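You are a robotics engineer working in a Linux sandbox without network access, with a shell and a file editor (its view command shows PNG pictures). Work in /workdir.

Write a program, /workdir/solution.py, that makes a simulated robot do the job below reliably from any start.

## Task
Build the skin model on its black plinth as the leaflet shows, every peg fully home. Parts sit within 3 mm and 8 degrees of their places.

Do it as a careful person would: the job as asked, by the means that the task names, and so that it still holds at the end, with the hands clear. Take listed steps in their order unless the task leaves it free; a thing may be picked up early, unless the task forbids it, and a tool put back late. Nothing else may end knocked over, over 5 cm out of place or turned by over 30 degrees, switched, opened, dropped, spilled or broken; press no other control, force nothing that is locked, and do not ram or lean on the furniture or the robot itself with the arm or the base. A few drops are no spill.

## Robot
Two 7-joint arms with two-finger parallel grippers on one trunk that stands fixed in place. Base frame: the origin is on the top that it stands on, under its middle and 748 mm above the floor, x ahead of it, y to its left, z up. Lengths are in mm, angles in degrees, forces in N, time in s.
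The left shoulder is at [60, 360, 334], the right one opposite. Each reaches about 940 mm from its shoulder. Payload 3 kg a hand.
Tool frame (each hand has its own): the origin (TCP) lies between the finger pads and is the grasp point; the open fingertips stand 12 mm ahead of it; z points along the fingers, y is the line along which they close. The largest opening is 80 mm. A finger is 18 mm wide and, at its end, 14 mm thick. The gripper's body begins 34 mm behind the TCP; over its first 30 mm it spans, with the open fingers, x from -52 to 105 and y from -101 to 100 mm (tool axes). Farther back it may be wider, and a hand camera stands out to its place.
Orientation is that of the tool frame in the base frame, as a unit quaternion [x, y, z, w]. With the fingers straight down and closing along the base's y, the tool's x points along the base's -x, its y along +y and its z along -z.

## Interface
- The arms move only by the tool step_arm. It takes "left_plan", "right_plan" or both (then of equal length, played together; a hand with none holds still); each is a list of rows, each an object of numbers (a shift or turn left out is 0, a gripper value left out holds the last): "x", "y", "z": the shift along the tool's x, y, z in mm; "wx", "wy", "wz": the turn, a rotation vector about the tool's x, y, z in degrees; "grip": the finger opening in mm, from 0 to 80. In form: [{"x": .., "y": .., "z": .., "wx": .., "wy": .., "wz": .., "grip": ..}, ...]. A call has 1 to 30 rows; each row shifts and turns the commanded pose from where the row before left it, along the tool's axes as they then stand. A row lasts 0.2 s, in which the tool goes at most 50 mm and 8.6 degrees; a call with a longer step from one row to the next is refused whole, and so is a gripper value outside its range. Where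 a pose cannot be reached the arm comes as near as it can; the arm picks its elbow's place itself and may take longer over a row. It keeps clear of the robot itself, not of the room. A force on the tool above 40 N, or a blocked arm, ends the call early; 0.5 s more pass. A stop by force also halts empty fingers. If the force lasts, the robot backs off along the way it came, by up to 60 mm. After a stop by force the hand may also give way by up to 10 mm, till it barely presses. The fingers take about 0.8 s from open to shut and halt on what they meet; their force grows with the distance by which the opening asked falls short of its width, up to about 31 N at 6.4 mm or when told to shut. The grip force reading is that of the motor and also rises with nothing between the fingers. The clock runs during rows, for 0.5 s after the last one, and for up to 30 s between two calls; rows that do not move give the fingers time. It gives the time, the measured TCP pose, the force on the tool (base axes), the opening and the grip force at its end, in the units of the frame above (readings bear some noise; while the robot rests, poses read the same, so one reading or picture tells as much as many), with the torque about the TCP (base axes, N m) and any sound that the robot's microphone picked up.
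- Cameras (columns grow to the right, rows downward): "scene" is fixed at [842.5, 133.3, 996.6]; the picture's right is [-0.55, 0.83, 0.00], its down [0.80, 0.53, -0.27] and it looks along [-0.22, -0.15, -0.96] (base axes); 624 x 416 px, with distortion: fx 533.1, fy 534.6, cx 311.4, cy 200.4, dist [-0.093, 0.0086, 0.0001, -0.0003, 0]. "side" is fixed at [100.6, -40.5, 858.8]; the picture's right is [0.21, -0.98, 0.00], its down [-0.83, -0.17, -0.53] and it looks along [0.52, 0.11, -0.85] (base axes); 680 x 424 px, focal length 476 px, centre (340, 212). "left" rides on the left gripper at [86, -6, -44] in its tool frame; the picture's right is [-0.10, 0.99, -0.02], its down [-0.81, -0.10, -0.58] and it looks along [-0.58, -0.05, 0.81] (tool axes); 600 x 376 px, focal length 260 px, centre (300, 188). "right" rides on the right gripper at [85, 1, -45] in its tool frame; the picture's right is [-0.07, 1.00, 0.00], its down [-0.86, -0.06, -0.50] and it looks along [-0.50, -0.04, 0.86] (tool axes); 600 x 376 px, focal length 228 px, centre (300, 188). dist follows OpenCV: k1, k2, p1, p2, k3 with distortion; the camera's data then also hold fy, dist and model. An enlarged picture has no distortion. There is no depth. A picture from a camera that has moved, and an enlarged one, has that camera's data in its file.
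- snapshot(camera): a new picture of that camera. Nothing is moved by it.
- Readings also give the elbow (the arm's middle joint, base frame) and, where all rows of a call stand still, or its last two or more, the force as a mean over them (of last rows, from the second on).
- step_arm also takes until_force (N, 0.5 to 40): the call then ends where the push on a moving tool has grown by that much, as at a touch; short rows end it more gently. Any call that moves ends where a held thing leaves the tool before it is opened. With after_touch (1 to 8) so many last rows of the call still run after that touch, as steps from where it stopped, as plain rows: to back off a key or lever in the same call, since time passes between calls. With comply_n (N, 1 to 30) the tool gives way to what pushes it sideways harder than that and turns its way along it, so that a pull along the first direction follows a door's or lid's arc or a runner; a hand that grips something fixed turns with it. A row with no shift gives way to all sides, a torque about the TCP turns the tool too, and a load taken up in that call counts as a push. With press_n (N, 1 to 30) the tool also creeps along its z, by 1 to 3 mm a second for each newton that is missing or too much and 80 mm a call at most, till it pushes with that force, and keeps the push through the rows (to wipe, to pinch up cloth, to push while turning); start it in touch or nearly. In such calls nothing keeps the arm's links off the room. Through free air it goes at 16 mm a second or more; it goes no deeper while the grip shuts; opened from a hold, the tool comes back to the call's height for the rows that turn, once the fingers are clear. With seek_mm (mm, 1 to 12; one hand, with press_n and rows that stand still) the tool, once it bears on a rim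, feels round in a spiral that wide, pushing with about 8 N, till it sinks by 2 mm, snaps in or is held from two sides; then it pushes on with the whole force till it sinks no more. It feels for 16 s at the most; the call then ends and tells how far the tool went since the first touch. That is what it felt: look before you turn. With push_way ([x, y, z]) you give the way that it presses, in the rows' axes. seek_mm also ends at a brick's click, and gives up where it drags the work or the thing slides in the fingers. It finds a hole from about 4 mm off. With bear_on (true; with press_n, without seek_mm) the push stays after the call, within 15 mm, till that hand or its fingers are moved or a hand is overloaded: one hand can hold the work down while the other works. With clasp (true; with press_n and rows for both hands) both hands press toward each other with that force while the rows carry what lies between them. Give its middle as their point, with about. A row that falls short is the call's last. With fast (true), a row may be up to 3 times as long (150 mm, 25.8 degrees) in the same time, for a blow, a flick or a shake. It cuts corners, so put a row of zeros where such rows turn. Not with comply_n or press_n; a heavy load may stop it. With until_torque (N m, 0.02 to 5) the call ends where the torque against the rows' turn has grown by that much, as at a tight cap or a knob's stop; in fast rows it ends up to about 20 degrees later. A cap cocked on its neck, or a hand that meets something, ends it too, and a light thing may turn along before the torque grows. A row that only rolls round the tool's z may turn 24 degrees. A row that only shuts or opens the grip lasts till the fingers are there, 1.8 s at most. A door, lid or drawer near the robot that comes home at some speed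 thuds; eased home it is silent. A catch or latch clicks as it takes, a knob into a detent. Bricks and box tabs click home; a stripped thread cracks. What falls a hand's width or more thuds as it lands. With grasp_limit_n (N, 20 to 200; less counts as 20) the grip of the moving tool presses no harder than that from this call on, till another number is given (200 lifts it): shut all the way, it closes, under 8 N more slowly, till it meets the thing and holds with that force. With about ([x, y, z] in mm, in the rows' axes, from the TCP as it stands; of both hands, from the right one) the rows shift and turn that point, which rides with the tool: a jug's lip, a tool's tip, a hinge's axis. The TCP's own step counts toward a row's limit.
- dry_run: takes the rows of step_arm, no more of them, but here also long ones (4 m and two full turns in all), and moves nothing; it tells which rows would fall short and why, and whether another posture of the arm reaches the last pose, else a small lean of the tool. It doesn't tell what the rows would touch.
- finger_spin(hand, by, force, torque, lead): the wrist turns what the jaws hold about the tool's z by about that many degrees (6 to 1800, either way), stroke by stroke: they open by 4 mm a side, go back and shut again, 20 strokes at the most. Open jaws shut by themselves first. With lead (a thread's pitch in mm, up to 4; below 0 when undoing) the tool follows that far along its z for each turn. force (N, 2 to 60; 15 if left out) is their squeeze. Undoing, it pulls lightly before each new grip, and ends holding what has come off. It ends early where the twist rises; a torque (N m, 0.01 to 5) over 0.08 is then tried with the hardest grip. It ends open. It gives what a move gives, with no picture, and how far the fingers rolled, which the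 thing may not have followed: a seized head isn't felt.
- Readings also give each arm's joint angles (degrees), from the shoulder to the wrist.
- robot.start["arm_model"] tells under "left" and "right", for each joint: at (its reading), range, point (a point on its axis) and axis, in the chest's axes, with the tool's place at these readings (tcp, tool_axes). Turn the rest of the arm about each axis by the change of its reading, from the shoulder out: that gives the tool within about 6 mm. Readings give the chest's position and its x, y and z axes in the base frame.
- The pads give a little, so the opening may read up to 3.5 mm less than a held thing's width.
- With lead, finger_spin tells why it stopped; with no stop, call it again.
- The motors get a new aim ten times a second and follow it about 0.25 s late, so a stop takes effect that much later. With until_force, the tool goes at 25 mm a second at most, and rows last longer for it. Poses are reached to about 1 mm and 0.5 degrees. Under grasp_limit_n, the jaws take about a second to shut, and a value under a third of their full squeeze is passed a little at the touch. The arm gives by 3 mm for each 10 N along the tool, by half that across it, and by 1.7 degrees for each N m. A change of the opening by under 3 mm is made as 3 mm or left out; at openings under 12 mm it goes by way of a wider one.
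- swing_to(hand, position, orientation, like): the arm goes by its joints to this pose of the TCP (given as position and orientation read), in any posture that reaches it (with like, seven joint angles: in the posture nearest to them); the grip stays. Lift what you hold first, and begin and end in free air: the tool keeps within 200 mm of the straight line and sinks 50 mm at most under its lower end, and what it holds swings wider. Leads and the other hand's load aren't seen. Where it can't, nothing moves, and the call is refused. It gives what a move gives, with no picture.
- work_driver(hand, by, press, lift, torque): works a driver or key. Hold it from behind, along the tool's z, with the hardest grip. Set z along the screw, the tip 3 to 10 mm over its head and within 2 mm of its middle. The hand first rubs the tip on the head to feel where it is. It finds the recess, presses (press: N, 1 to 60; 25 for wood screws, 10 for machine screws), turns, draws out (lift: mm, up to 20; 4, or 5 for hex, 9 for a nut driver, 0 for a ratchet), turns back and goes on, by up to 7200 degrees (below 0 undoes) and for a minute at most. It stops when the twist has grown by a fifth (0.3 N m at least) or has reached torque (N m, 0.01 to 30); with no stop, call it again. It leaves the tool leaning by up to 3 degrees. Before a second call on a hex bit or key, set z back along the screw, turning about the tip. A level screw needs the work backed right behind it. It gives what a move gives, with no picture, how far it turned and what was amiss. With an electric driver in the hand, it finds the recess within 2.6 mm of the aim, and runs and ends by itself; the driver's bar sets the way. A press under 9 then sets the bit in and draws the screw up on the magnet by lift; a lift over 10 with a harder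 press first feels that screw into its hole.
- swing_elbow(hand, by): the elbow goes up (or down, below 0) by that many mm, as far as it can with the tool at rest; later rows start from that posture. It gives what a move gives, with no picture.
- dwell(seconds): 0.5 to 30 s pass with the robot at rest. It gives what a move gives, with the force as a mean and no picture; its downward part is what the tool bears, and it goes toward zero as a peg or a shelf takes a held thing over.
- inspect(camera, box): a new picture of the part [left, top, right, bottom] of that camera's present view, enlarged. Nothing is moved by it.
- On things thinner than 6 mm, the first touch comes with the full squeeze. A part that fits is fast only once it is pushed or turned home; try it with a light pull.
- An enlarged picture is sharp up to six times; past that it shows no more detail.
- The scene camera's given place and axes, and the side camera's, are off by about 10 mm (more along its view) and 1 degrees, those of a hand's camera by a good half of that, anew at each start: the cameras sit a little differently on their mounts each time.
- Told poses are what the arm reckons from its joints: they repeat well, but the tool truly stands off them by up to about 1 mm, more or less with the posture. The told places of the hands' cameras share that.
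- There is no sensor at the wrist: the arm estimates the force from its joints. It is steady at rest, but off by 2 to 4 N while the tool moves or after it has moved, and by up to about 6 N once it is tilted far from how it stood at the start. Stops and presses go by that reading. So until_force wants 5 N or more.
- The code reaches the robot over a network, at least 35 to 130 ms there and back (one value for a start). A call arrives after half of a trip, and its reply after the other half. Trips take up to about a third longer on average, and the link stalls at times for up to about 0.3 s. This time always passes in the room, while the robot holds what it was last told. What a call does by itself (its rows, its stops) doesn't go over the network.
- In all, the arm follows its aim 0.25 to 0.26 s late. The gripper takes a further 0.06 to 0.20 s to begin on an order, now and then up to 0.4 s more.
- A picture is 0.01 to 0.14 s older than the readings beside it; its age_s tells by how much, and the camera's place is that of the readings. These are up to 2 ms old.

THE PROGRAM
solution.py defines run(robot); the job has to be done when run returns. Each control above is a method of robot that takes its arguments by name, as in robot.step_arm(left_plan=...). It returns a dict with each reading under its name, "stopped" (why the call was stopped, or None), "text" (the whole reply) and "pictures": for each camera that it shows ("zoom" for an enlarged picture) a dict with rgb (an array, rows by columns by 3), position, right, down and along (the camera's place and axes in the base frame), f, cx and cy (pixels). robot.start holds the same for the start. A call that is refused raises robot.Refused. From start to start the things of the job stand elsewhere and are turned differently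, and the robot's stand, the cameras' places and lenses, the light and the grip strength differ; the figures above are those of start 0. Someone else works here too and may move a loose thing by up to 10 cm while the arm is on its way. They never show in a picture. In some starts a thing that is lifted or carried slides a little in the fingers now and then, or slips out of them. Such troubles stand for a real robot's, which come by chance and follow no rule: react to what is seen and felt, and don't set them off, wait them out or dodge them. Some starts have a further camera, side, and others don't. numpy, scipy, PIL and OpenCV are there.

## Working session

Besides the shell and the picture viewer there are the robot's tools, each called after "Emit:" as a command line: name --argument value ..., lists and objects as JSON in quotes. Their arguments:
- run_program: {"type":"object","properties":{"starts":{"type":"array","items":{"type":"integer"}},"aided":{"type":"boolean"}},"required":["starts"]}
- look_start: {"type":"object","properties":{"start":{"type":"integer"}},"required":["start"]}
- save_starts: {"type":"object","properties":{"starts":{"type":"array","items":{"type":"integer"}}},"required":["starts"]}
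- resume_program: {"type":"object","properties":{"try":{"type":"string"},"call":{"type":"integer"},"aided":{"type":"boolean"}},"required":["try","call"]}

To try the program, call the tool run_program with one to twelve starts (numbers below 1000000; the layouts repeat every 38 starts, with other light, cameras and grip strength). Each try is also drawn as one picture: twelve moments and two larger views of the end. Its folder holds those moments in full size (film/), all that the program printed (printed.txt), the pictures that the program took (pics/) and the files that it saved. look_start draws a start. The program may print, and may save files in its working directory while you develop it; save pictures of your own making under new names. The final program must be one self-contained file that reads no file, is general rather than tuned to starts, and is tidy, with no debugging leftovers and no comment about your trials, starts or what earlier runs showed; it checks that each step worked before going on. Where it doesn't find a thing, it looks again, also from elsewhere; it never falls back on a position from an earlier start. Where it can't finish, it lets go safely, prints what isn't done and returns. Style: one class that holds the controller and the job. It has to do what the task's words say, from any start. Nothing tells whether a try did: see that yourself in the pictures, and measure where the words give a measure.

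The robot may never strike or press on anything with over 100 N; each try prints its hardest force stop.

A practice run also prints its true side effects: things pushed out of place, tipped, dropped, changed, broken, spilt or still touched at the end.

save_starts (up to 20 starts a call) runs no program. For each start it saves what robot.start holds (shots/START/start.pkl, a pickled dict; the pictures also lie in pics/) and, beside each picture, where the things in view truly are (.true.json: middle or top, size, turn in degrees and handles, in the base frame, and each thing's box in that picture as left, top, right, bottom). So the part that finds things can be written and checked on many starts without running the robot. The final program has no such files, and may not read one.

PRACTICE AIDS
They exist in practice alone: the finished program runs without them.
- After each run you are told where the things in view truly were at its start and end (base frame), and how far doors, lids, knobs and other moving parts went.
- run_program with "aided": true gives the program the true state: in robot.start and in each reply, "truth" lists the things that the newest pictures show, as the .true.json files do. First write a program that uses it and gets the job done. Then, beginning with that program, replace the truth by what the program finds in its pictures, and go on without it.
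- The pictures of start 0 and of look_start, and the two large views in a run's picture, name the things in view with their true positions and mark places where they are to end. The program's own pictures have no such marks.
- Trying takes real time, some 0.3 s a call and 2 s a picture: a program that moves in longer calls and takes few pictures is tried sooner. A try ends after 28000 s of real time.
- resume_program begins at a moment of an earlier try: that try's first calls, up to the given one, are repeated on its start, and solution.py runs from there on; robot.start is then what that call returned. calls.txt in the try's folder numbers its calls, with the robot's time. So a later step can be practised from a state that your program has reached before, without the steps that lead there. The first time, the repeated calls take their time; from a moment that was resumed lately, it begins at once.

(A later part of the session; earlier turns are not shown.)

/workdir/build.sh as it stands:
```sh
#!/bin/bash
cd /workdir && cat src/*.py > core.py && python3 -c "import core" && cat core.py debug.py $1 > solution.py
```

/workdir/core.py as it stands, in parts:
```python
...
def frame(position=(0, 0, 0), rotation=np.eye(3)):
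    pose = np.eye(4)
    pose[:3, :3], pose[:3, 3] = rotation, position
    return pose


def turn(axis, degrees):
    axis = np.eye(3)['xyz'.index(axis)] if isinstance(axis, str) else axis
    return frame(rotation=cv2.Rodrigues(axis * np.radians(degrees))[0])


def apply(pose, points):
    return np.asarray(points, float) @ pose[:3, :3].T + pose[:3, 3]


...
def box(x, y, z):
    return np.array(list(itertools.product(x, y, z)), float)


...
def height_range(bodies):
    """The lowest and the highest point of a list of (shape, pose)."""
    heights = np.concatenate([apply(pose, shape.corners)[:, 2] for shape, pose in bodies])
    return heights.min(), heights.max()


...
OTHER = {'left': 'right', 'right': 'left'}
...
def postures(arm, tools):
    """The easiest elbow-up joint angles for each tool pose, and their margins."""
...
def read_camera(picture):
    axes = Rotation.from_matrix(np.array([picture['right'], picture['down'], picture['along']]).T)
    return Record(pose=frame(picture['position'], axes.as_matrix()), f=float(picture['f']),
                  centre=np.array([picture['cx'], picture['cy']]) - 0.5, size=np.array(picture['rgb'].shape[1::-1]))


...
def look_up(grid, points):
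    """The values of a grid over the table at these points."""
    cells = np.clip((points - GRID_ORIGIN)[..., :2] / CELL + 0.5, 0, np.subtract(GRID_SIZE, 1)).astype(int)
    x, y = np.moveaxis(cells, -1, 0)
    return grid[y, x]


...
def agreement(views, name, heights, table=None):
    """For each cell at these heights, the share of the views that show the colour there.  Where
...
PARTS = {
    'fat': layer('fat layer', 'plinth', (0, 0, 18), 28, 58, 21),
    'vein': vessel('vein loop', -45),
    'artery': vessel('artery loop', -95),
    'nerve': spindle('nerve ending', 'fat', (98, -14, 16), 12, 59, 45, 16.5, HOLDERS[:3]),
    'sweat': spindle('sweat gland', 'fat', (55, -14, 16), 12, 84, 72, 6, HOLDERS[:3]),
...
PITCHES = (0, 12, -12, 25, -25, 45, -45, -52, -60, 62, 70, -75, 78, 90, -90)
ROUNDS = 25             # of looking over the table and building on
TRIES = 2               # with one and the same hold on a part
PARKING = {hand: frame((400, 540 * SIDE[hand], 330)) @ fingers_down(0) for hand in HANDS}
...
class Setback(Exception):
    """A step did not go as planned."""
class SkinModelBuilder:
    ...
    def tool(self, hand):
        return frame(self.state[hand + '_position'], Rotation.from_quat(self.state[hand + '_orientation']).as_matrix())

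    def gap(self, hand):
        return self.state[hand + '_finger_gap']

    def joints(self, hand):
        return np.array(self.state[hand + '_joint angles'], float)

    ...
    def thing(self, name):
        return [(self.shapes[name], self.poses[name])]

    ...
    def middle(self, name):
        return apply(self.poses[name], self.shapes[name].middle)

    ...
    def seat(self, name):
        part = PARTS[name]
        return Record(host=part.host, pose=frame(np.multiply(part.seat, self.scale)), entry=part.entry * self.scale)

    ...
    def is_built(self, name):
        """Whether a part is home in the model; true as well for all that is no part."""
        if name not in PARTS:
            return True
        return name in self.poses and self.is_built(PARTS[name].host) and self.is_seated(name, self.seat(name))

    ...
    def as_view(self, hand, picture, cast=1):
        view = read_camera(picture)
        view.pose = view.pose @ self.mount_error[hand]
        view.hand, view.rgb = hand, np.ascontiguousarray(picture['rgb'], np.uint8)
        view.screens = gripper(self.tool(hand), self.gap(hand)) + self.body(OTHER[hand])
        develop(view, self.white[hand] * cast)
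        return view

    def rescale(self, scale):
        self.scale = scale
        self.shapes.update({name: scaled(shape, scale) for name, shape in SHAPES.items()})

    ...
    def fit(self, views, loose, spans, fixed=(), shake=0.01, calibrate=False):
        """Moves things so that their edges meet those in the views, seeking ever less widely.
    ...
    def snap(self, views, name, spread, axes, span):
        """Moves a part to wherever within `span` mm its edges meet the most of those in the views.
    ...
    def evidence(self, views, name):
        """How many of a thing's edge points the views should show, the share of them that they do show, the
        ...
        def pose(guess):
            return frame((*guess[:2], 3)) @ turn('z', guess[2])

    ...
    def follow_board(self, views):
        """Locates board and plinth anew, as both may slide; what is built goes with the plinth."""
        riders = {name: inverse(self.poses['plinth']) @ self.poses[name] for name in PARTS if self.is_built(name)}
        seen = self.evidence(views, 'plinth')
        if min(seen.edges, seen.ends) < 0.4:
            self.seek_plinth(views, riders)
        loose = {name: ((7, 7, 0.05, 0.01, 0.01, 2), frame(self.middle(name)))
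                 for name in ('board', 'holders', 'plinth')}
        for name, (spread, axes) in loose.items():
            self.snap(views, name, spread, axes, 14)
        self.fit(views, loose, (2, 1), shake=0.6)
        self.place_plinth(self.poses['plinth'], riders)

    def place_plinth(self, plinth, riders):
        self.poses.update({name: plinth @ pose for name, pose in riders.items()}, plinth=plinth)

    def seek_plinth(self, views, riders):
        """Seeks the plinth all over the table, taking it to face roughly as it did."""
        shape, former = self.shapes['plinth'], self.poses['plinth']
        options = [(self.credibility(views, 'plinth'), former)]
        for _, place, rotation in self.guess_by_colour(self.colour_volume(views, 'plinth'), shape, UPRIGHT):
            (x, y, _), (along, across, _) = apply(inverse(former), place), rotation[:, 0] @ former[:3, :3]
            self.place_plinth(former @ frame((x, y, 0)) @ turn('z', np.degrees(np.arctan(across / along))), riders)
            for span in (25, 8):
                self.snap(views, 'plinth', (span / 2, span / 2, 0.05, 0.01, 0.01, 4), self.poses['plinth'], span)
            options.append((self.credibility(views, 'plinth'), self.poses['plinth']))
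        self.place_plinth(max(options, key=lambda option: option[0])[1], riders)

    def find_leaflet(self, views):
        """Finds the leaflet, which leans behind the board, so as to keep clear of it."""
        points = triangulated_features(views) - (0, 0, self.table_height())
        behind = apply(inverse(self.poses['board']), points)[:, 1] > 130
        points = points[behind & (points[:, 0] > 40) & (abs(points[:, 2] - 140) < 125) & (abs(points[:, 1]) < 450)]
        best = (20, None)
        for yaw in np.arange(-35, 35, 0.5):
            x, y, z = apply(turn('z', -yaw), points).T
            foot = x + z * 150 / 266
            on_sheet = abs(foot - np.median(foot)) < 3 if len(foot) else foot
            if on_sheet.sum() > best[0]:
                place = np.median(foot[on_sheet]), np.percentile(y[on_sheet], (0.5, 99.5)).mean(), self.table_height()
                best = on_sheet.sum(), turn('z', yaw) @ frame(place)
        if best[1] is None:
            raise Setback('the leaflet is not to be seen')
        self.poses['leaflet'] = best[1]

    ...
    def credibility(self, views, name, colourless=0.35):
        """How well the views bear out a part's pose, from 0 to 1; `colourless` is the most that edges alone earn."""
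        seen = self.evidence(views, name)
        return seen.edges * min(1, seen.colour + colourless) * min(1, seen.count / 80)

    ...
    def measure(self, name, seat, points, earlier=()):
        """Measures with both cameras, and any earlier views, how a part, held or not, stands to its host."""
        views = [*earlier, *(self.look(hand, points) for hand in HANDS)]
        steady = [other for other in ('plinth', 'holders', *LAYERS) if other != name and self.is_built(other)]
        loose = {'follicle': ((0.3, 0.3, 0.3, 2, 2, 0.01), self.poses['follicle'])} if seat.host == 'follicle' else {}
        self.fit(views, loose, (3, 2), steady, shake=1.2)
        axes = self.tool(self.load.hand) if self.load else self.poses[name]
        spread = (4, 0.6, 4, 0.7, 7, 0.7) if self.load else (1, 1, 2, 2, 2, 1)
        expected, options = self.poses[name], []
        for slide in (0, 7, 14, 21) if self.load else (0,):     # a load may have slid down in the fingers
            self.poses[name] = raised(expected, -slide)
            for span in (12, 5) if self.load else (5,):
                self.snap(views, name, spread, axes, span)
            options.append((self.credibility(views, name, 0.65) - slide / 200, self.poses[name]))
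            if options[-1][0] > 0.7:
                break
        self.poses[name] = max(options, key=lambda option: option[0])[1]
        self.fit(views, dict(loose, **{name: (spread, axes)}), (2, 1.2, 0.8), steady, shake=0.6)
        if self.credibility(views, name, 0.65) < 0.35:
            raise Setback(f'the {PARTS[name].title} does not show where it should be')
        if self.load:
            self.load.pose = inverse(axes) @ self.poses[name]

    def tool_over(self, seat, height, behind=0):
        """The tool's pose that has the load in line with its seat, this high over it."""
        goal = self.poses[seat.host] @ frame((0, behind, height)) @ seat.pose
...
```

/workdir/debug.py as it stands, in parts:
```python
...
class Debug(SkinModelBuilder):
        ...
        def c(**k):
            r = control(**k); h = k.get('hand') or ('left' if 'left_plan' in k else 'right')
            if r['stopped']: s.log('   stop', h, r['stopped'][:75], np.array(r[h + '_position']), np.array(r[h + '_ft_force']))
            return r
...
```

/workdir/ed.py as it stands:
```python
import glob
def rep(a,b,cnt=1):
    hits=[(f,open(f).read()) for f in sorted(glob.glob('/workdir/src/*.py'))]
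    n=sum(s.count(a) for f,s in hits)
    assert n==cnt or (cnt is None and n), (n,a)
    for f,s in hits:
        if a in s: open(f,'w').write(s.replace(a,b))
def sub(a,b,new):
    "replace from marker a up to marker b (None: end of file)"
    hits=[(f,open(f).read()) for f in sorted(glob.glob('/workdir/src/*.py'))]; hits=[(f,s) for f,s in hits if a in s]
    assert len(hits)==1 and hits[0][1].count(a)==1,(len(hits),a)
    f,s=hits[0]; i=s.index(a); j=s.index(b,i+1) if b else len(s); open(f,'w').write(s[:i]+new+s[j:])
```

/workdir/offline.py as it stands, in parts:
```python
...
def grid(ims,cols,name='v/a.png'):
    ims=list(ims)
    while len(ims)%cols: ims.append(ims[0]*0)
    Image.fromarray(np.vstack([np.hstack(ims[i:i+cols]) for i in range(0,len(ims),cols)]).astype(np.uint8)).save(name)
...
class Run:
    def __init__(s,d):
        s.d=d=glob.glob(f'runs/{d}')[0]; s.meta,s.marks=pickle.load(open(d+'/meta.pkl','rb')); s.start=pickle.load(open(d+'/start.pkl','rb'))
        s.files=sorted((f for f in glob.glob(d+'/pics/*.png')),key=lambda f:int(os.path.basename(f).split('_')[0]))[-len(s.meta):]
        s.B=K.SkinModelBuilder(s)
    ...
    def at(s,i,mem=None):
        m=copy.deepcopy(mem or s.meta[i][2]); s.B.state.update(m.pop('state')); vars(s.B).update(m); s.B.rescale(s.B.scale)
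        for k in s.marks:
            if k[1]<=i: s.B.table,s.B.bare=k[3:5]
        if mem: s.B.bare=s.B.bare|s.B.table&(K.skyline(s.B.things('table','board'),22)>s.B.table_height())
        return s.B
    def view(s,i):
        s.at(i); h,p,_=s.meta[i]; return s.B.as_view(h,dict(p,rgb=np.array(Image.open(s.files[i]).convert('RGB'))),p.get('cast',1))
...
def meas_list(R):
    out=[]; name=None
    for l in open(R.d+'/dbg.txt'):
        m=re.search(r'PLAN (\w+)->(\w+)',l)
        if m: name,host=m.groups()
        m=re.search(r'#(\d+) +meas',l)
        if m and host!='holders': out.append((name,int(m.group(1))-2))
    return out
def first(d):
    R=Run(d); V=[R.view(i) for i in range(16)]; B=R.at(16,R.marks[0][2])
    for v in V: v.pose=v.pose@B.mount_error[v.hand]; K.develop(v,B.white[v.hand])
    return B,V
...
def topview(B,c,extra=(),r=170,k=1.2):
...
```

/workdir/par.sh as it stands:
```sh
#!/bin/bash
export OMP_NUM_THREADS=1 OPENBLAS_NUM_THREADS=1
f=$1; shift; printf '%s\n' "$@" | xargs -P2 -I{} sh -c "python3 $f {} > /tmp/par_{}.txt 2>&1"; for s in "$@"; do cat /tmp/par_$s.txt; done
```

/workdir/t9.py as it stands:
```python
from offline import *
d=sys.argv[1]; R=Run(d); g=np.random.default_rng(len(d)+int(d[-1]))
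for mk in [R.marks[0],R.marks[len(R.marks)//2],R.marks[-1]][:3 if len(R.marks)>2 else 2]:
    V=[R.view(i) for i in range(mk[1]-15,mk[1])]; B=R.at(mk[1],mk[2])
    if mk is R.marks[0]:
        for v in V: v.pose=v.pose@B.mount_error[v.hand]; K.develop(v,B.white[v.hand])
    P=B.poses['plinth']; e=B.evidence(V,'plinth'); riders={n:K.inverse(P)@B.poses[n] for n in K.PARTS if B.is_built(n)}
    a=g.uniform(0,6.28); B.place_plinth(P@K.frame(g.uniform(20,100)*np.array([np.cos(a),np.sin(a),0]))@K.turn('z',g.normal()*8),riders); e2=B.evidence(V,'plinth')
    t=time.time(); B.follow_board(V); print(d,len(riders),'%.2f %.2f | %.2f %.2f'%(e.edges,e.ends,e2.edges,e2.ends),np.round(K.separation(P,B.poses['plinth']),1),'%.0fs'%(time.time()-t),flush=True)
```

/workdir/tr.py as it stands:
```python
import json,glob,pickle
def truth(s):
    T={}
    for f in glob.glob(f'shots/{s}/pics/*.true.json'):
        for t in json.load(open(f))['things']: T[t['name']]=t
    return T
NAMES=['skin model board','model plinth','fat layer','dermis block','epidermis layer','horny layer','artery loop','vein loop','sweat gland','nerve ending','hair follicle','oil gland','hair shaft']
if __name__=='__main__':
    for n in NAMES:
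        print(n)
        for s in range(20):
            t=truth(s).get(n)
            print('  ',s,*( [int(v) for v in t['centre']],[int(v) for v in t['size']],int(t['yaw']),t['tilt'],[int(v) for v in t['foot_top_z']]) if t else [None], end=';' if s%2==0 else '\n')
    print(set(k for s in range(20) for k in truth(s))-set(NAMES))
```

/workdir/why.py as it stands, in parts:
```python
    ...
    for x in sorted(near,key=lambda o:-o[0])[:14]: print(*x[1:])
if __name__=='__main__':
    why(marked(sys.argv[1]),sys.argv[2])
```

```bash
cd /workdir; cat > a.py <<'E'
from ed import *
sub("    def seek_plinth(self","    def find_leaflet",'''    def seek_plinth(self, views, riders):
        """Seeks the plinth by its dark rim, all round where it stood."""
        shape, former = self.shapes['plinth'], self.poses['plinth']
        dark = agreement(views, 'plinth', height_range(self.thing('plinth'))[1:])[0]
        rim = np.clip(shape.skin, shape.low + 7, shape.high - 7)
        probes = np.array([rim, 2 * shape.skin - rim])[:, ::3]
        guesses = [former @ frame((x, y, 0)) @ turn('z', yaw)
                   for x, y, yaw in box(range(-126, 127, 7), range(-126, 127, 7), range(-44, 45, 4))]
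        guesses.sort(key=lambda guess: look_up(dark, apply(guess, probes)).mean(1) @ (-1, 1))
        options = []
        for guess in [former, *guesses[:8]]:
            self.place_plinth(guess, riders)
            self.snap(views, 'plinth', SLIDING, guess, 10)
            options.append((self.credibility(views, 'plinth'), self.poses['plinth']))
        self.place_plinth(max(options, key=lambda option: option[0])[1], riders)

''')
rep("""        loose = {name: ((7, 7, 0.05, 0.01, 0.01, 2), frame(self.middle(name)))
                 for name in ('board', 'holders', 'plinth')}""","""        loose = {name: (SLIDING, frame(self.middle(name))) for name in ('board', 'holders', 'plinth')}""")
rep("ROUNDS = 25 ","SLIDING = (7, 7, 0.05, 0.01, 0.01, 2)       # the uncertainty, along and about its axes, of a thing that can only slide\nROUNDS = 25 ")
E
python3 a.py && ./build.sh; timeout 500 ./par.sh t9.py 022_start{98,92,114,88,56,101} | cut -c1-150 | head -30
```

```text
022_start98 0 0.68 0.69 | 0.08 0.12 [0.2 0. ] 4s
022_start98 10 0.54 0.59 | 0.17 0.14 [0.1 0. ] 5s
022_start98 11 0.56 0.55 | 0.15 0.09 [0. 0.] 4s
022_start92 0 0.73 0.72 | 0.13 0.13 [0.1 0. ] 4s
022_start92 4 0.64 0.63 | 0.25 0.36 [0.1 0. ] 4s
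022_start92 11 0.66 0.64 | 0.19 0.21 [0.1 0. ] 4s
022_start114 0 0.75 0.76 | 0.12 0.17 [0.1 0. ] 4s
022_start114 10 0.74 0.71 | 0.18 0.09 [0.1 0. ] 4s
022_start114 11 0.70 0.74 | 0.19 0.08 [0.1 0. ] 4s
022_start88 0 0.66 0.61 | 0.09 0.11 [0.2 0.1] 5s
022_start88 0 0.68 0.63 | 0.09 0.09 [0.1 0. ] 5s
022_start88 11 0.54 0.39 | 0.13 0.09 [0.1 0. ] 4s
022_start56 0 0.75 0.80 | 0.04 0.04 [0.2 0.1] 4s
022_start56 0 0.68 0.72 | 0.09 0.09 [0.1 0. ] 4s
022_start56 11 0.63 0.64 | 0.08 0.04 [0.1 0. ] 4s
022_start101 0 0.70 0.72 | 0.08 0.06 [0.1 0. ] 5s
022_start101 0 0.68 0.72 | 0.12 0.22 [0. 0.] 4s
022_start101 11 0.55 0.62 | 0.18 0.19 [0.1 0. ] 4s
```

```bash
cd /workdir; cat > t10.py <<'E'
from offline import *
R=Run(sys.argv[1]); out={}
for n,i in meas_list(R):
    V=[R.view(i),R.view(i+1)]; B=R.at(i)
    steady=[o for o in ('plinth','holders',*K.LAYERS) if o!=n and B.is_built(o)]
    B.fit(V,{},(3,2),steady,shake=1.2); h=K.PARTS[n].host; e=B.evidence(V,h); out.setdefault(h,[]).append((round(float(e.edges),2),e.count))
print(sys.argv[1],{h:sorted(v)[0] for h,v in out.items()})
E
timeout 560 ./par.sh t10.py 022_start{98,92,114,88,56,101,82,83} 019_start{14,10,12} 021_start{76,62,64} | cut -c1-190
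```

```text
022_start98 {'plinth': (0.72, 132), 'fat': (0.67, 155), 'follicle': (0.44, 299), 'dermis': (0.79, 145), 'epidermis': (0.79, 273)}
022_start92 {'plinth': (0.66, 137), 'fat': (0.74, 112), 'follicle': (0.55, 205), 'dermis': (0.68, 70), 'epidermis': (0.8, 119)}
022_start114 {'plinth': (0.72, 236), 'fat': (0.68, 328), 'follicle': (0.62, 294), 'dermis': (0.75, 171), 'epidermis': (0.79, 128)}
022_start88 {'plinth': (0.25, 86), 'fat': (0.91, 206), 'follicle': (0.49, 295), 'dermis': (0.86, 171), 'epidermis': (0.73, 152)}
022_start56 {'plinth': (0.68, 156), 'fat': (0.82, 215), 'follicle': (0.43, 184), 'dermis': (0.8, 139), 'epidermis': (0.83, 326)}
022_start101 {'plinth': (0.73, 238), 'fat': (0.73, 341), 'follicle': (0.58, 167), 'dermis': (0.81, 129), 'epidermis': (0.6, 178)}
022_start82 {'plinth': (0.63, 111), 'fat': (0.85, 213), 'follicle': (0.46, 298), 'dermis': (0.75, 122), 'epidermis': (0.86, 353)}
022_start83 {'plinth': (0.7, 183), 'fat': (0.89, 165), 'follicle': (0.61, 305), 'dermis': (0.83, 99), 'epidermis': (0.83, 332)}
019_start14 {'plinth': (0.78, 132), 'fat': (0.82, 245), 'follicle': (0.46, 199), 'dermis': (0.72, 132), 'epidermis': (0.8, 228)}
019_start10 {'plinth': (0.66, 109), 'fat': (0.87, 193), 'follicle': (0.63, 238), 'dermis': (0.89, 150), 'epidermis': (0.8, 170)}
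019_start12 {'plinth': (0.75, 137), 'fat': (0.88, 394), 'follicle': (0.44, 298), 'dermis': (0.79, 167), 'epidermis': (0.78, 145)}
021_start76 {'dermis': (0.81, 97), 'plinth': (0.63, 198), 'fat': (0.88, 318), 'follicle': (0.61, 200), 'epidermis': (0.76, 115)}
021_start62 {'plinth': (0.74, 141), 'fat': (0.76, 182), 'follicle': (0.6, 220), 'dermis': (0.77, 79), 'epidermis': (0.71, 158)}
021_start64 {'plinth': (0.67, 131), 'fat': (0.85, 166), 'follicle': (0.55, 189), 'dermis': (0.84, 102), 'epidermis': (0.64, 148)}
```

```bash
cd /workdir; cat > a.py <<'E'
from ed import *
rep("""            raise Setback(f'the {PARTS[name].title} does not show where it should be')
""","""            raise Setback(f'the {PARTS[name].title} does not show where it should be')
        if seat.host == PARTS[name].host:
            seen = self.evidence(views, seat.host)
            if seen.count > 60 and seen.edges < 0.27:
                raise Setback('the model is no longer where it was')
""")
rep("SLIDING = (7, 7, 0.05, 0.01, 0.01, 2)       # the uncertainty, along and about its axes, of a thing that can only slide",
    "SLIDING = (7, 7, 0.05, 0.01, 0.01, 2)   # the uncertainty (mm, degrees) of a thing that can only slide")
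E
python3 a.py && ./build.sh && cp core.py solution.py && awk 'length>120' solution.py; grep -nE "open\(|pickle|debug|print\(|trial|start [0-9]" solution.py; grep -n "^class" solution.py; md5sum solution.py; rm -rf /tmp/src_final1; cp -r src /tmp/src_final1
```

```text
1982:                    print('The skin model is built.')
1986:                print(f'Looking again, as {setback}.')
1989:        print('Not fitted:', ', '.join(PARTS[name].title for name in self.unbuilt()) or 'nothing')
648:class Setback(Exception):
652:class SkinModelBuilder:
52f305faa1d614de8dbe9821924fa9fa  solution.py
```

Emit:
run_program --starts '[28,29,30,31,32]'

```text
start 28: the program ran to its end; ended at 2253 s after 998 calls; force stops 0; side effects: none; picture: runs/025_start28/film.png
truly, at the start (base frame, mm): fat layer middle [528.0, -353.0, 25.0], turned 44.0 degrees; dermis block middle [477.0, -212.0, 41.0], turned 180.0 degrees; epidermis layer middle [451.0, -9.0, 19.0], turned -84.0 degrees; horny layer middle [343.0, 117.0, 7.0], turned -101.0 degrees; artery loop middle [543.0, 221.0, 42.0], turned 95.0 degrees; vein loop middle [543.0, 163.0, 42.0], turned -83.0 degrees; sweat gland middle [569.0, 184.0, 49.0], turned -23.0 degrees; nerve ending middle [490.0, 206.0, 36.0], turned 82.0 degrees; hair follicle middle [421.0, 322.0, 38.0], turned -58.0 degrees; oil gland middle [355.0, 274.0, 6.0], turned -120.0 degrees; hair shaft middle [432.0, 185.0, 55.0], turned -129.0 degrees; red plug middle [488.0, 570.0, 6.0], turned -35.0 degrees; red lead middle [416.0, 494.0, 2.0]; blue lead middle [359.0, 548.0, 2.0]; model plinth middle [544.0, -23.0, 20.0], turned 85.0 degrees; skin model board middle [504.0, -20.0, 21.0], turned 85.0 degrees
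truly, at the end (base frame, mm): fat layer middle [528.0, -353.0, 25.0], turned 44.0 degrees; dermis block middle [477.0, -212.0, 41.0], turned 180.0 degrees; epidermis layer middle [582.0, 434.0, 11.0], turned -53.0 degrees; horny layer middle [344.0, 179.0, 7.0], turned -100.0 degrees; artery loop middle [543.0, 221.0, 42.0], turned 95.0 degrees; vein loop middle [543.0, 163.0, 42.0], turned -83.0 degrees; sweat gland middle [569.0, 184.0, 49.0], turned -23.0 degrees; nerve ending middle [490.0, 206.0, 36.0], turned 82.0 degrees; hair follicle middle [421.0, 322.0, 38.0], turned -58.0 degrees; oil gland middle [355.0, 274.0, 6.0], turned -120.0 degrees; hair shaft middle [432.0, 185.0, 55.0], turned -129.0 degrees; yellow plug middle [406.0, -596.0, 6.0], turned 179.0 degrees; blue lead middle [359.0, 548.0, 2.0]; red lead middle [416.0, 494.0, 2.0]; red plug middle [430.0, 611.0, 6.0], turned -85.0 degrees; yellow lead middle [358.0, -501.0, 2.0]
Looking again, as the epidermis layer is no longer where it was.
Looking again, as there is no room to take hold of the horny layer.
Looking again, as there is no room to take hold of the horny layer.
Looking again, as there is no room to take hold of the horny layer.
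Looking again, as there is no room to take hold of the horny layer.
Looking again, as there is no room to take hold of the horny layer.
Looking again, as there is no room to take hold of the horny layer.
Looking again, as there is no room to take hold of the horny layer.
Looking again, as there is no room to take hold of the horny layer.
Looking again, as there is no room to take hold of the horny layer.
Looking again, as there is no room to take hold of the horny layer.
Looking again, as there is no room to take hold of the horny layer.
Looking again, as there is no room to take hold of the horny layer.
Looking again, as there is no room to take hold of the horny layer.
Looking again, as there is no room to take hold of the horny layer.
Looking again, as there is no room to take hold of the horny layer.
Looking again, as there is no room to take hold of the horny layer.
Looking again, as there is no room to take hold of the horny layer.
Looking again, as there is no room to take hold of the horny layer.
Looking again, as there is no room to take hold of the horny layer.
Looking again, as there is no room to take hold of the horny layer.
Looking again, as there is no room to take hold of the horny layer.
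Looking again, as there is no room to take hold of the horny layer.
Looking again, as there is no room to take hold of the horny layer.
Looking again, as there is no room to take hold of the horny layer.
Not fitted: fat layer, vein loop, artery loop, nerve ending, sweat gland, hair follicle, oil gland, hair shaft, dermis block, epidermis layer, horny layer

start 29: the program ran to its end; ended at 879 s after 625 calls; force stops 1, the hardest at 40 N; side effects: none; picture: runs/025_start29/film.png
truly, at the start (base frame, mm): fat layer middle [628.0, -263.0, 22.0], turned 24.0 degrees; dermis block middle [561.0, -151.0, 37.0], turned 169.0 degrees; epidermis layer middle [398.0, 53.0, 15.0], turned -99.0 degrees; horny layer middle [496.0, 31.0, 13.0], turned -76.0 degrees; artery loop middle [680.0, -54.0, 39.0], turned 173.0 degrees; vein loop middle [547.0, 403.0, 31.0], turned -72.0 degrees; sweat gland middle [565.0, 223.0, 45.0], turned 86.0 degrees; nerve ending middle [660.0, 180.0, 33.0], turned 5.0 degrees; hair follicle middle [391.0, 298.0, 34.0], turned -178.0 degrees; oil gland middle [459.0, 416.0, 4.0], turned -101.0 degrees; hair shaft middle [470.0, 215.0, 50.0], turned 35.0 degrees; model plinth middle [588.0, 53.0, 17.0], turned 91.0 degrees; red lead middle [436.0, 568.0, 0.0]; yellow lead middle [518.0, -489.0, 4.0]; skin model board middle [550.0, 53.0, 18.0], turned 91.0 degrees
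truly, at the end (base frame, mm): fat layer middle [588.0, 54.0, 39.0], turned 91.0 degrees; dermis block middle [575.0, 54.0, 81.0], turned 91.0 degrees; epidermis layer middle [574.0, 53.0, 117.0], turned 91.0 degrees; horny layer middle [575.0, 15.0, 129.0], turned 91.0 degrees; artery loop middle [603.0, -36.0, 71.0], turned 90.0 degrees; vein loop middle [602.0, 11.0, 71.0], turned -89.0 degrees; sweat gland middle [601.0, 106.0, 77.0], turned 84.0 degrees; nerve ending middle [600.0, 146.0, 65.0], turned -1.0 degrees; hair follicle middle [602.0, 61.0, 74.0], turned 106.0 degrees; oil gland middle [601.0, 61.0, 89.0], turned -137.0 degrees; hair shaft middle [602.0, 61.0, 128.0], turned 22.0 degrees; black plug middle [429.0, -551.0, 4.0], turned -20.0 degrees; red lead middle [436.0, 568.0, 0.0]; black plug middle [318.0, -520.0, 4.0], turned 141.0 degrees; blue plug middle [373.0, 649.0, 4.0], turned -33.0 degrees; yellow plug middle [507.0, -560.0, 4.0], turned -46.0 degrees
Looking again, as the epidermis layer is no longer where it was.
The skin model is built.

start 30: the program ran to its end; ended at 748 s after 557 calls; force stops 0; side effects: none; picture: runs/025_start30/film.png
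truly, at the start (base frame, mm): fat layer middle [585.0, -330.0, 22.0], turned 138.0 degrees; dermis block middle [507.0, -215.0, 37.0], turned 171.0 degrees; epidermis layer middle [415.0, 5.0, 16.0], turned -100.0 degrees; horny layer middle [466.0, -38.0, 12.0], turned -88.0 degrees; artery loop middle [655.0, 233.0, 39.0], turned 73.0 degrees; vein loop middle [455.0, 363.0, 31.0], turned -31.0 degrees; sweat gland middle [574.0, 140.0, 45.0], turned 1.0 degrees; nerve ending middle [486.0, 112.0, 33.0], turned -117.0 degrees; hair follicle middle [460.0, 302.0, 42.0], turned 177.0 degrees; oil gland middle [376.0, 367.0, 3.0], turned 46.0 degrees; hair shaft middle [444.0, 181.0, 51.0], turned 87.0 degrees; model plinth middle [562.0, -19.0, 17.0], turned 87.0 degrees; red lead middle [441.0, 504.0, -1.0]; skin model board middle [523.0, -17.0, 18.0], turned 87.0 degrees; blue lead middle [331.0, 505.0, -1.0]; blue plug middle [390.0, 585.0, 3.0], turned -26.0 degrees
truly, at the end (base frame, mm): fat layer middle [562.0, -19.0, 39.0], turned 88.0 degrees; dermis block middle [548.0, -18.0, 82.0], turned 87.0 degrees; epidermis layer middle [548.0, -18.0, 119.0], turned 87.0 degrees; horny layer middle [546.0, -57.0, 131.0], turned 87.0 degrees; artery loop middle [572.0, -113.0, 72.0], turned 87.0 degrees; vein loop middle [574.0, -64.0, 72.0], turned -92.0 degrees; sweat gland middle [578.0, 34.0, 78.0], turned -10.0 degrees; nerve ending middle [580.0, 75.0, 66.0], turned -126.0 degrees; hair follicle middle [576.0, -12.0, 75.0], turned -166.0 degrees; oil gland middle [576.0, -12.0, 91.0], turned -60.0 degrees; hair shaft middle [576.0, -13.0, 130.0], turned 57.0 degrees; blue plug middle [390.0, 585.0, 3.0], turned -26.0 degrees; red lead middle [441.0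, 504.0, -1.0]; red plug middle [423.0, 610.0, 3.0], turned -59.0 degrees; yellow lead middle [345.0, -572.0, 0.0]; black plug middle [335.0, -592.0, 3.0], turned 17.0 degrees
The skin model is built.

start 31: the program ran to its end; ended at 1209 s after 805 calls; force stops 0; side effects: none; picture: runs/025_start31/film.png
truly, at the start (base frame, mm): fat layer middle [564.0, -406.0, 14.0], turned -85.0 degrees; dermis block middle [558.0, -209.0, 32.0], turned -16.0 degrees; epidermis layer middle [426.0, 6.0, 10.0], turned 96.0 degrees; horny layer middle [350.0, 99.0, -1.0], turned 94.0 degrees; artery loop middle [497.0, 170.0, 33.0], turned 11.0 degrees; vein loop middle [633.0, 274.0, 33.0], turned -101.0 degrees; sweat gland middle [645.0, 104.0, 40.0], turned -6.0 degrees; nerve ending middle [628.0, 172.0, 28.0], turned 71.0 degrees; hair follicle middle [611.0, 329.0, 29.0], turned 3.0 degrees; oil gland middle [362.0, 324.0, -3.0], turned -24.0 degrees; hair shaft middle [444.0, 146.0, 45.0], turned -144.0 degrees; model plinth middle [569.0, -34.0, 11.0], turned 94.0 degrees; skin model board middle [529.0, -37.0, 12.0], turned 94.0 degrees; red lead middle [423.0, 441.0, -6.0]; red plug middle [438.0, 542.0, -3.0], turned 21.0 degrees
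truly, at the end (base frame, mm): fat layer middle [569.0, -34.0, 34.0], turned 94.0 degrees; dermis block middle [555.0, -35.0, 78.0], turned 94.0 degrees; epidermis layer middle [555.0, -35.0, 115.0], turned 94.0 degrees; horny layer middle [557.0, -74.0, 128.0], turned 94.0 degrees; artery loop middle [589.0, -127.0, 67.0], turned -86.0 degrees; vein loop middle [586.0, -78.0, 67.0], turned -87.0 degrees; sweat gland middle [579.0, 22.0, 74.0], turned -25.0 degrees; nerve ending middle [576.0, 64.0, 61.0], turned 57.0 degrees; hair follicle middle [583.0, -26.0, 71.0], turned -169.0 degrees; oil gland middle [583.0, -26.0, 87.0], turned -99.0 degrees; hair shaft middle [582.0, -25.0, 127.0], turned -119.0 degrees; red plug middle [438.0, 542.0, -3.0], turned 21.0 degrees; red plug middle [360.0, 536.0, -3.0], turned -131.0 degrees; black lead middle [370.0, -599.0, -7.0]; yellow lead middle [468.0, -538.0, -7.0]; blue plug middle [315.0, 559.0, -3.0], turned -15.0 degrees
truly, parts that move: teal mailer left outer wall turns from 90 (shut) to 0 (open) degrees: -0 at the start, -0 to -0 on the way, -0 at the end; teal mailer left inner wall turns from 90 (shut) to 0 (open) degrees: 0 at the start, 0 to 0 on the way, 0 at the end; teal mailer left front ear turns from 90 (shut) to 0 (open) degrees: -0 at the start, -0 to -0 on the way, -0 at the end
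Looking again, as the hair follicle slipped out of the fingers.
The skin model is built.

start 32: the program ran to its end; ended at 4334 s after 2460 calls; force stops 0; side effects: skin hair on the floor; epil black lead was pushed out of place; picture: runs/025_start32/film.png
truly, at the start (base frame, mm): fat layer middle [575.0, -365.0, 18.0], turned -48.0 degrees; dermis block middle [533.0, -209.0, 33.0], turned 5.0 degrees; epidermis layer middle [349.0, -143.0, 4.0], turned -89.0 degrees; horny layer middle [450.0, 12.0, 9.0], turned 75.0 degrees; artery loop middle [590.0, 269.0, 35.0], turned -165.0 degrees; vein loop middle [641.0, -8.0, 35.0], turned -79.0 degrees; sweat gland middle [575.0, 158.0, 43.0], turned 138.0 degrees; nerve ending middle [613.0, 159.0, 29.0], turned 135.0 degrees; hair follicle middle [539.0, 333.0, 31.0], turned 6.0 degrees; oil gland middle [490.0, 340.0, 0.0], turned 9.0 degrees; hair shaft middle [400.0, 130.0, 47.0], turned 165.0 degrees; red lead middle [386.0, 463.0, -4.0]; model plinth middle [557.0, -47.0, 13.0], turned 93.0 degrees; skin model board middle [518.0, -49.0, 14.0], turned 93.0 degrees; red plug middle [402.0, 569.0, -1.0], turned -51.0 degrees; red plug middle [358.0, 567.0, -1.0], turned -40.0 degrees
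truly, at the end (base frame, mm): fat layer middle [557.0, -47.0, 35.0], turned 93.0 degrees; dermis block middle [543.0, -47.0, 78.0], turned 93.0 degrees; epidermis layer middle [544.0, -438.0, 4.0], turned 24.0 degrees; horny layer middle [553.0, 528.0, 4.0], turned -58.0 degrees; artery loop middle [576.0, -138.0, 68.0], turned -86.0 degrees; vein loop middle [573.0, -89.0, 68.0], turned -87.0 degrees; sweat gland middle [568.0, 7.0, 74.0], turned 108.0 degrees; nerve ending middle [566.0, 49.0, 62.0], turned 106.0 degrees; hair follicle middle [475.0, 344.0, 4.0], turned -174.0 degrees; oil gland middle [477.0, 329.0, 4.0], turned 6.0 degrees; hair shaft middle [828.0, -51.0, -745.0], turned -55.0 degrees; red plug middle [402.0, 569.0, -1.0], turned -106.0 degrees; red plug middle [358.0, 567.0, -1.0], turned -43.0 degrees; black plug middle [468.0, 551.0, -1.0], turned 117.0 degrees; red lead middle [386.0, 462.0, -4.0]; blue plug middle [316.0, 589.0, -1.0], turned -149.0 degrees
Looking again, as the horny layer is no longer where it was.
Looking again, as the oil gland does not go home.
Looking again, as the oil gland slipped out of the fingers.
Looking again, as the hair shaft slipped out of the fingers.
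Looking again, as the hair shaft does not show where it should be.
Looking again, as the horny layer does not go home.
Looking again, as the horny layer does not go home.
Looking again, as the horny layer does not go home.
Looking again, as the hair follicle is no longer where it was.
Looking again, as the left hand met something on its way.
Looking again, as the hair shaft is no longer where it was.
Looking again, as the hair follicle is no longer where it was.
Looking again, as the hair follicle is no longer where it was.
Looking again, as the hair follicle is no longer where it was.
Looking again, as the oil gland slipped out of the fingers.
Looking again, as the fingers met something beside the oil gland.
Looking again, as the fingers met something beside the oil gland.
Looking again, as the fingers met something beside the oil gland.
Looking again, as the fingers met something beside the oil gland.
Looking again, as the fingers met something beside the oil gland.
Looking again, as the fingers met something beside the oil gland.
Looking again, as the oil gland is no longer where it was.
Looking again, as the hair follicle is no longer where it was.
Looking again, as the oil gland slipped out of the fingers.
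Looking again, as the hair follicle is no longer where it was.
Not fitted: hair follicle, oil gland, hair shaft, epidermis layer, horny layer
```

View /workdir/runs/025_start32/film.png

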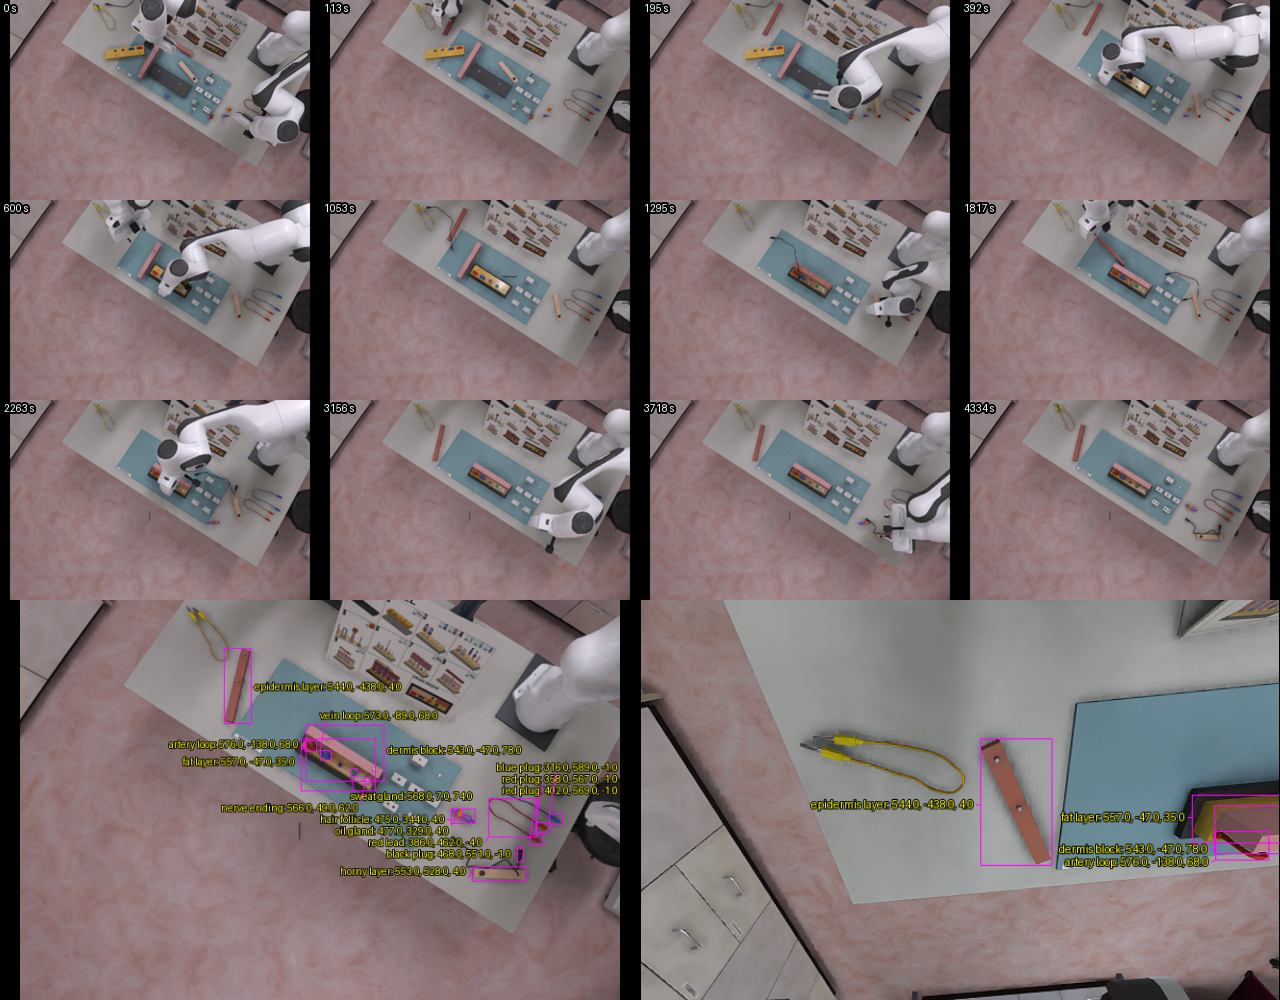

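```bash
cd /workdir; ls runs/025_start32; ls runs/025_start32/pics | wc -l; ls runs/025_start32/pics | head -8; head -5 runs/025_start32/calls.txt; grep -v -E "(inspect|snapshot|step_arm|swing_to|dry_run)$" runs/025_start32/calls.txt | cut -c1-110 | head -50; grep -v -E "(inspect|snapshot|step_arm|swing_to|dry_run)$" runs/025_start29/calls.txt | grep -i -v touch | cut -c1-200; cat show.py
```

```text
calls.txt
film
film.png
pics
printed.txt
solution.py
1654
000_left.json
000_left.png
000_right.json
000_right.png
000_scene.json
000_scene.png
000_side.json
000_side.png
1 0.2 s snapshot
2 0.3 s inspect
3 0.3 s snapshot
4 0.4 s inspect
5 2.6 s swing_to
import sys
from offline import *
R=Run(sys.argv[1]); ims=[]
for a in sys.argv[2:]:
    im=np.array(Image.open(R.files[int(a)]).convert('RGB')); cv2.putText(im,a,(5,20),0,.7,(255,255,0),2); ims.append(im)
grid(ims,2 if len(ims) in(2,4) else 3)
```

Emit:
save_starts --starts '[28,29,32]'

```text
shots/28: start.pkl, pics/000_scene.true.json, pics/000_right.true.json, pics/000_left.true.json, pics/000_side.true.json
shots/29: start.pkl, pics/000_scene.true.json, pics/000_right.true.json, pics/000_left.true.json, pics/000_side.true.json
shots/32: start.pkl, pics/000_scene.true.json, pics/000_right.true.json, pics/000_left.true.json, pics/000_side.true.json
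```

```bash
cd /workdir; ls runs/025_start32/pics | grep png | sed -n 1,30p | tr '\n' ' '; cat runs/025_start32/pics/0*_left.json | head -c 900; echo; sed -n 1,45p runs/025_start32/calls.txt | awk '{printf "%s ", substr($4,1,2)}'
```

```text
000_left.png 000_right.png 000_scene.png 000_side.png 001_left.png 002_zoom.png 003_right.png 004_zoom.png 009_left.png 011_left.png 014_left.png 016_left.png 018_left.png 021_left.png 023_left.png 025_left.png 029_right.png 032_right.png 034_right.png 037_right.png 039_right.png 041_right.png 044_right.png 046_right.png 050_zoom.png 051_right.png 056_zoom.png 066_zoom.png 077_zoom.png 084_zoom.png {"position": [471.4, 367.7, 298.4], "right": [-0.0619, 0.9981, 0.0039], "down": [0.85, 0.0506, 0.5243], "along": [0.5231, 0.0358, -0.8515], "f": 225.8, "cx": 300.0, "cy": 188.0, "age_s": 0.029}{"position": [471.5, 367.8, 298.5], "right": [-0.0621, 0.9981, 0.0041], "down": [0.8497, 0.0507, 0.5248], "along": [0.5236, 0.036, -0.8512], "f": 225.8, "cx": 300.0, "cy": 188.0, "age_s": 0.027}{"position": [435.5, 370.7, 332.7], "right": [0.1052, 0.9943, 0.0191], "down": [0.9659, -0.1067, 0.2357], "along": [0.2364, -0.0062, -0.9716], "f": 225.8, "cx": 300.0, "cy": 188.0, "age_s": 0.038}{"position": [569.7, 415.2, 353.8], "right": [-0.363, 0.9307, 0.0453], "down": [0.9189, 0.3656, -0.1485], "along": [-0.1547, -0.0123, -0.9879], "f": 225.8, "cx": 300.0, "cy": 188.0, "age_s": 0.047}{"position": [517.3, 588.1, 329.3], "right": [0.998, 0.0628, -0.0028], "down": [0.0519, -0.7992, 0.5988], "along": [0.03
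sn in sn in sw sw sw sn sw sn sw sn sw sn sw sn sw sn sw sn sw sn sw sw sn sw sn sw sn sw sn sw sn sw sn sw sn sw sn sw sw in sn st st 
```

```bash
cd /workdir; cat > clean.py <<'E'
from offline import *
import json
class Clean:
    "replays the pictures of a run without debug data"
    def __init__(s,d):
        s.d='runs/'+d; s.start=pickle.load(open('shots/%s/start.pkl'%d.split('start')[1],'rb'))
        s.files={int(os.path.basename(f).split('_')[0]):f for f in glob.glob(s.d+'/pics/*.png')}
        s.calls=[l.split() for l in open(s.d+'/calls.txt')]; s.time={int(c[0]):float(c[1]) for c in s.calls}
        it=iter((1,2,3,4)); s.snapshot=lambda camera:{'pictures':{camera:s.pic(next(it))}}; s.inspect=lambda camera,box:{'pictures':{'zoom':s.pic(next(it))}}
        s.B=K.SkinModelBuilder(s); s.surveys=[]; last='right'
        for a,b in zip(s.calls,s.calls[1:]):
            if b[3]=='snapshot' and a[3]=='swing_to':
                i=int(b[0]); h='left' if 'left' in s.files[i] else 'right'
                if h=='left' and last=='right': s.surveys.append([])
                s.surveys[-1].append(i); last=h
    def pic(s,i): return dict(json.load(open(s.files[i][:-3]+'json')),rgb=np.array(Image.open(s.files[i]).convert('RGB')))
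    def put(s,h,T):
        s.B.state.update({h+'_position':T[:3,3],h+'_orientation':K.Rotation.from_matrix(T[:3,:3]).as_quat(),h+'_finger_gap':80,h+'_joint angles':K.postures(s.B.arms[h],[T])[0][0]})
    def view(s,i):
        h='left' if 'left' in s.files[i] else 'right'; p=s.pic(i); s.put(h,K.read_camera(p).pose@K.inverse(s.B.mounts[h])); s.put(K.OTHER[h],K.PARKING[K.OTHER[h]]); return s.B.as_view(h,p)
    def survey(s,k):
        s.V=[]
        def lr(h,_):
            V=[s.view(i) for i in s.surveys[k] if h in s.files[i]]; s.V+=V; return V
        s.B.look_round=lr; s.B.survey(); return s.B
    def save(s,k): pickle.dump({a:v for a,v in vars(s.B).items() if a in('poses','mount_error','white','table','bare','scale')},open(s.d+'/mem%d.pkl'%k,'wb'))
    def load(s,k): vars(s.B).update(pickle.load(open(s.d+'/mem%d.pkl'%k,'rb'))); s.B.rescale(s.B.scale); return s.B
    def views(s,k): return [s.view(i) for i in s.surveys[k]]
    def show(s,idx,cols=3,name='v/a.png'):
        ims=[s.pic(i)['rgb'] for i in idx]
        for i,im in zip(idx,ims): cv2.putText(im,'%d %ds'%(i,s.time[i]),(5,20),0,.7,(255,255,0),2)
        grid(ims,cols,name)
if __name__=='__main__':
    C=Clean(sys.argv[1]); print([(k,v[0],round(C.time[v[0]])) for k,v in enumerate(C.surveys)][:14])
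    for k in range(1 if '32' in sys.argv[1] else 5):
        B=C.survey(k); C.save(k); print(k,{n:B.middle(n)[:2].round().tolist() for n in ('horny','epidermis','hair') if n in B.poses},flush=True)
E
timeout 570 ./par.sh clean.py 025_start32 025_start28
```

```text
Traceback (most recent call last):
  File "/workdir/clean.py", line 34, in <module>
    C=Clean(sys.argv[1]); print([(k,v[0],round(C.time[v[0]])) for k,v in enumerate(C.surveys)][:14])
  File "/workdir/clean.py", line 13, in __init__
    i=int(b[0]); h='left' if 'left' in s.files[i] else 'right'
                                       ~~~~~~~^^^
KeyError: 8
Traceback (most recent call last):
  File "/workdir/clean.py", line 34, in <module>
    C=Clean(sys.argv[1]); print([(k,v[0],round(C.time[v[0]])) for k,v in enumerate(C.surveys)][:14])
  File "/workdir/clean.py", line 13, in __init__
    i=int(b[0]); h='left' if 'left' in s.files[i] else 'right'
                                       ~~~~~~~^^^
KeyError: 8
```

```bash
cd /workdir; python3 - <<'E'
s=open('clean.py').read()
s=s.replace("        it=iter((1,2,3,4))","        F=[f for i,f in sorted(s.files.items()) if i]; I=[int(c[0]) for c in s.calls if c[3] in('snapshot','inspect')]; assert len(F)==len(I),(len(F),len(I)); s.files=dict(zip(I,F))\n        it=iter((1,2,3,4))")
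open('clean.py','w').write(s)
E
timeout 570 ./par.sh clean.py 025_start32 025_start28
```

```text
[(0, 8, 6), (1, 97, 177), (2, 467, 655), (3, 521, 736), (4, 618, 872), (5, 684, 1011), (6, 949, 1381), (7, 1057, 1522), (8, 1091, 1602), (9, 1162, 1742), (10, 1350, 2039), (11, 1412, 2187), (12, 1530, 2443), (13, 1613, 2611)]
0 {'horny': [450.0, 12.0], 'epidermis': [349.0, -142.0], 'hair': [400.0, 130.0]}
[(0, 8, 6), (1, 52, 102), (2, 106, 210), (3, 156, 316), (4, 218, 464), (5, 252, 541), (6, 286, 619), (7, 320, 699), (8, 354, 776), (9, 388, 856), (10, 422, 933), (11, 456, 1014), (12, 490, 1092), (13, 524, 1172)]
0 {'horny': [343.0, 117.0], 'epidermis': [451.0, -10.0], 'hair': [432.0, 185.0]}
1 {'horny': [343.0, 117.0], 'epidermis': [397.0, 27.0], 'hair': [431.0, 185.0]}
2 {'horny': [344.0, 167.0], 'epidermis': [396.0, 27.0], 'hair': [432.0, 185.0]}
3 {'horny': [344.0, 179.0], 'epidermis': [397.0, 27.0], 'hair': [432.0, 185.0]}
4 {'horny': [344.0, 179.0], 'epidermis': [582.0, 434.0], 'hair': [432.0, 185.0]}
```

```bash
cd /workdir; cat > a.py <<'E'
from clean import *
C=Clean('025_start32'); I=[i for i in C.files if 375<i<467]; print([(i,round(C.time[i])) for i in I]); C.show(I[-20:-8])
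C=Clean('025_start28'); grid([topview(C.load(k),(400,170),r=260,k=1.1) for k in (0,4)],2,'v/b.png')
E
python3 a.py
```

```text
[(377, 517), (378, 517), (381, 520), (382, 520), (387, 529), (388, 529), (392, 538), (396, 541), (403, 556), (404, 556), (406, 557), (407, 558), (415, 564), (416, 564), (418, 565), (419, 566), (421, 567), (425, 573), (426, 573), (431, 595), (432, 595), (434, 596), (435, 596), (437, 598), (441, 605), (442, 605), (452, 630), (453, 631)]
```

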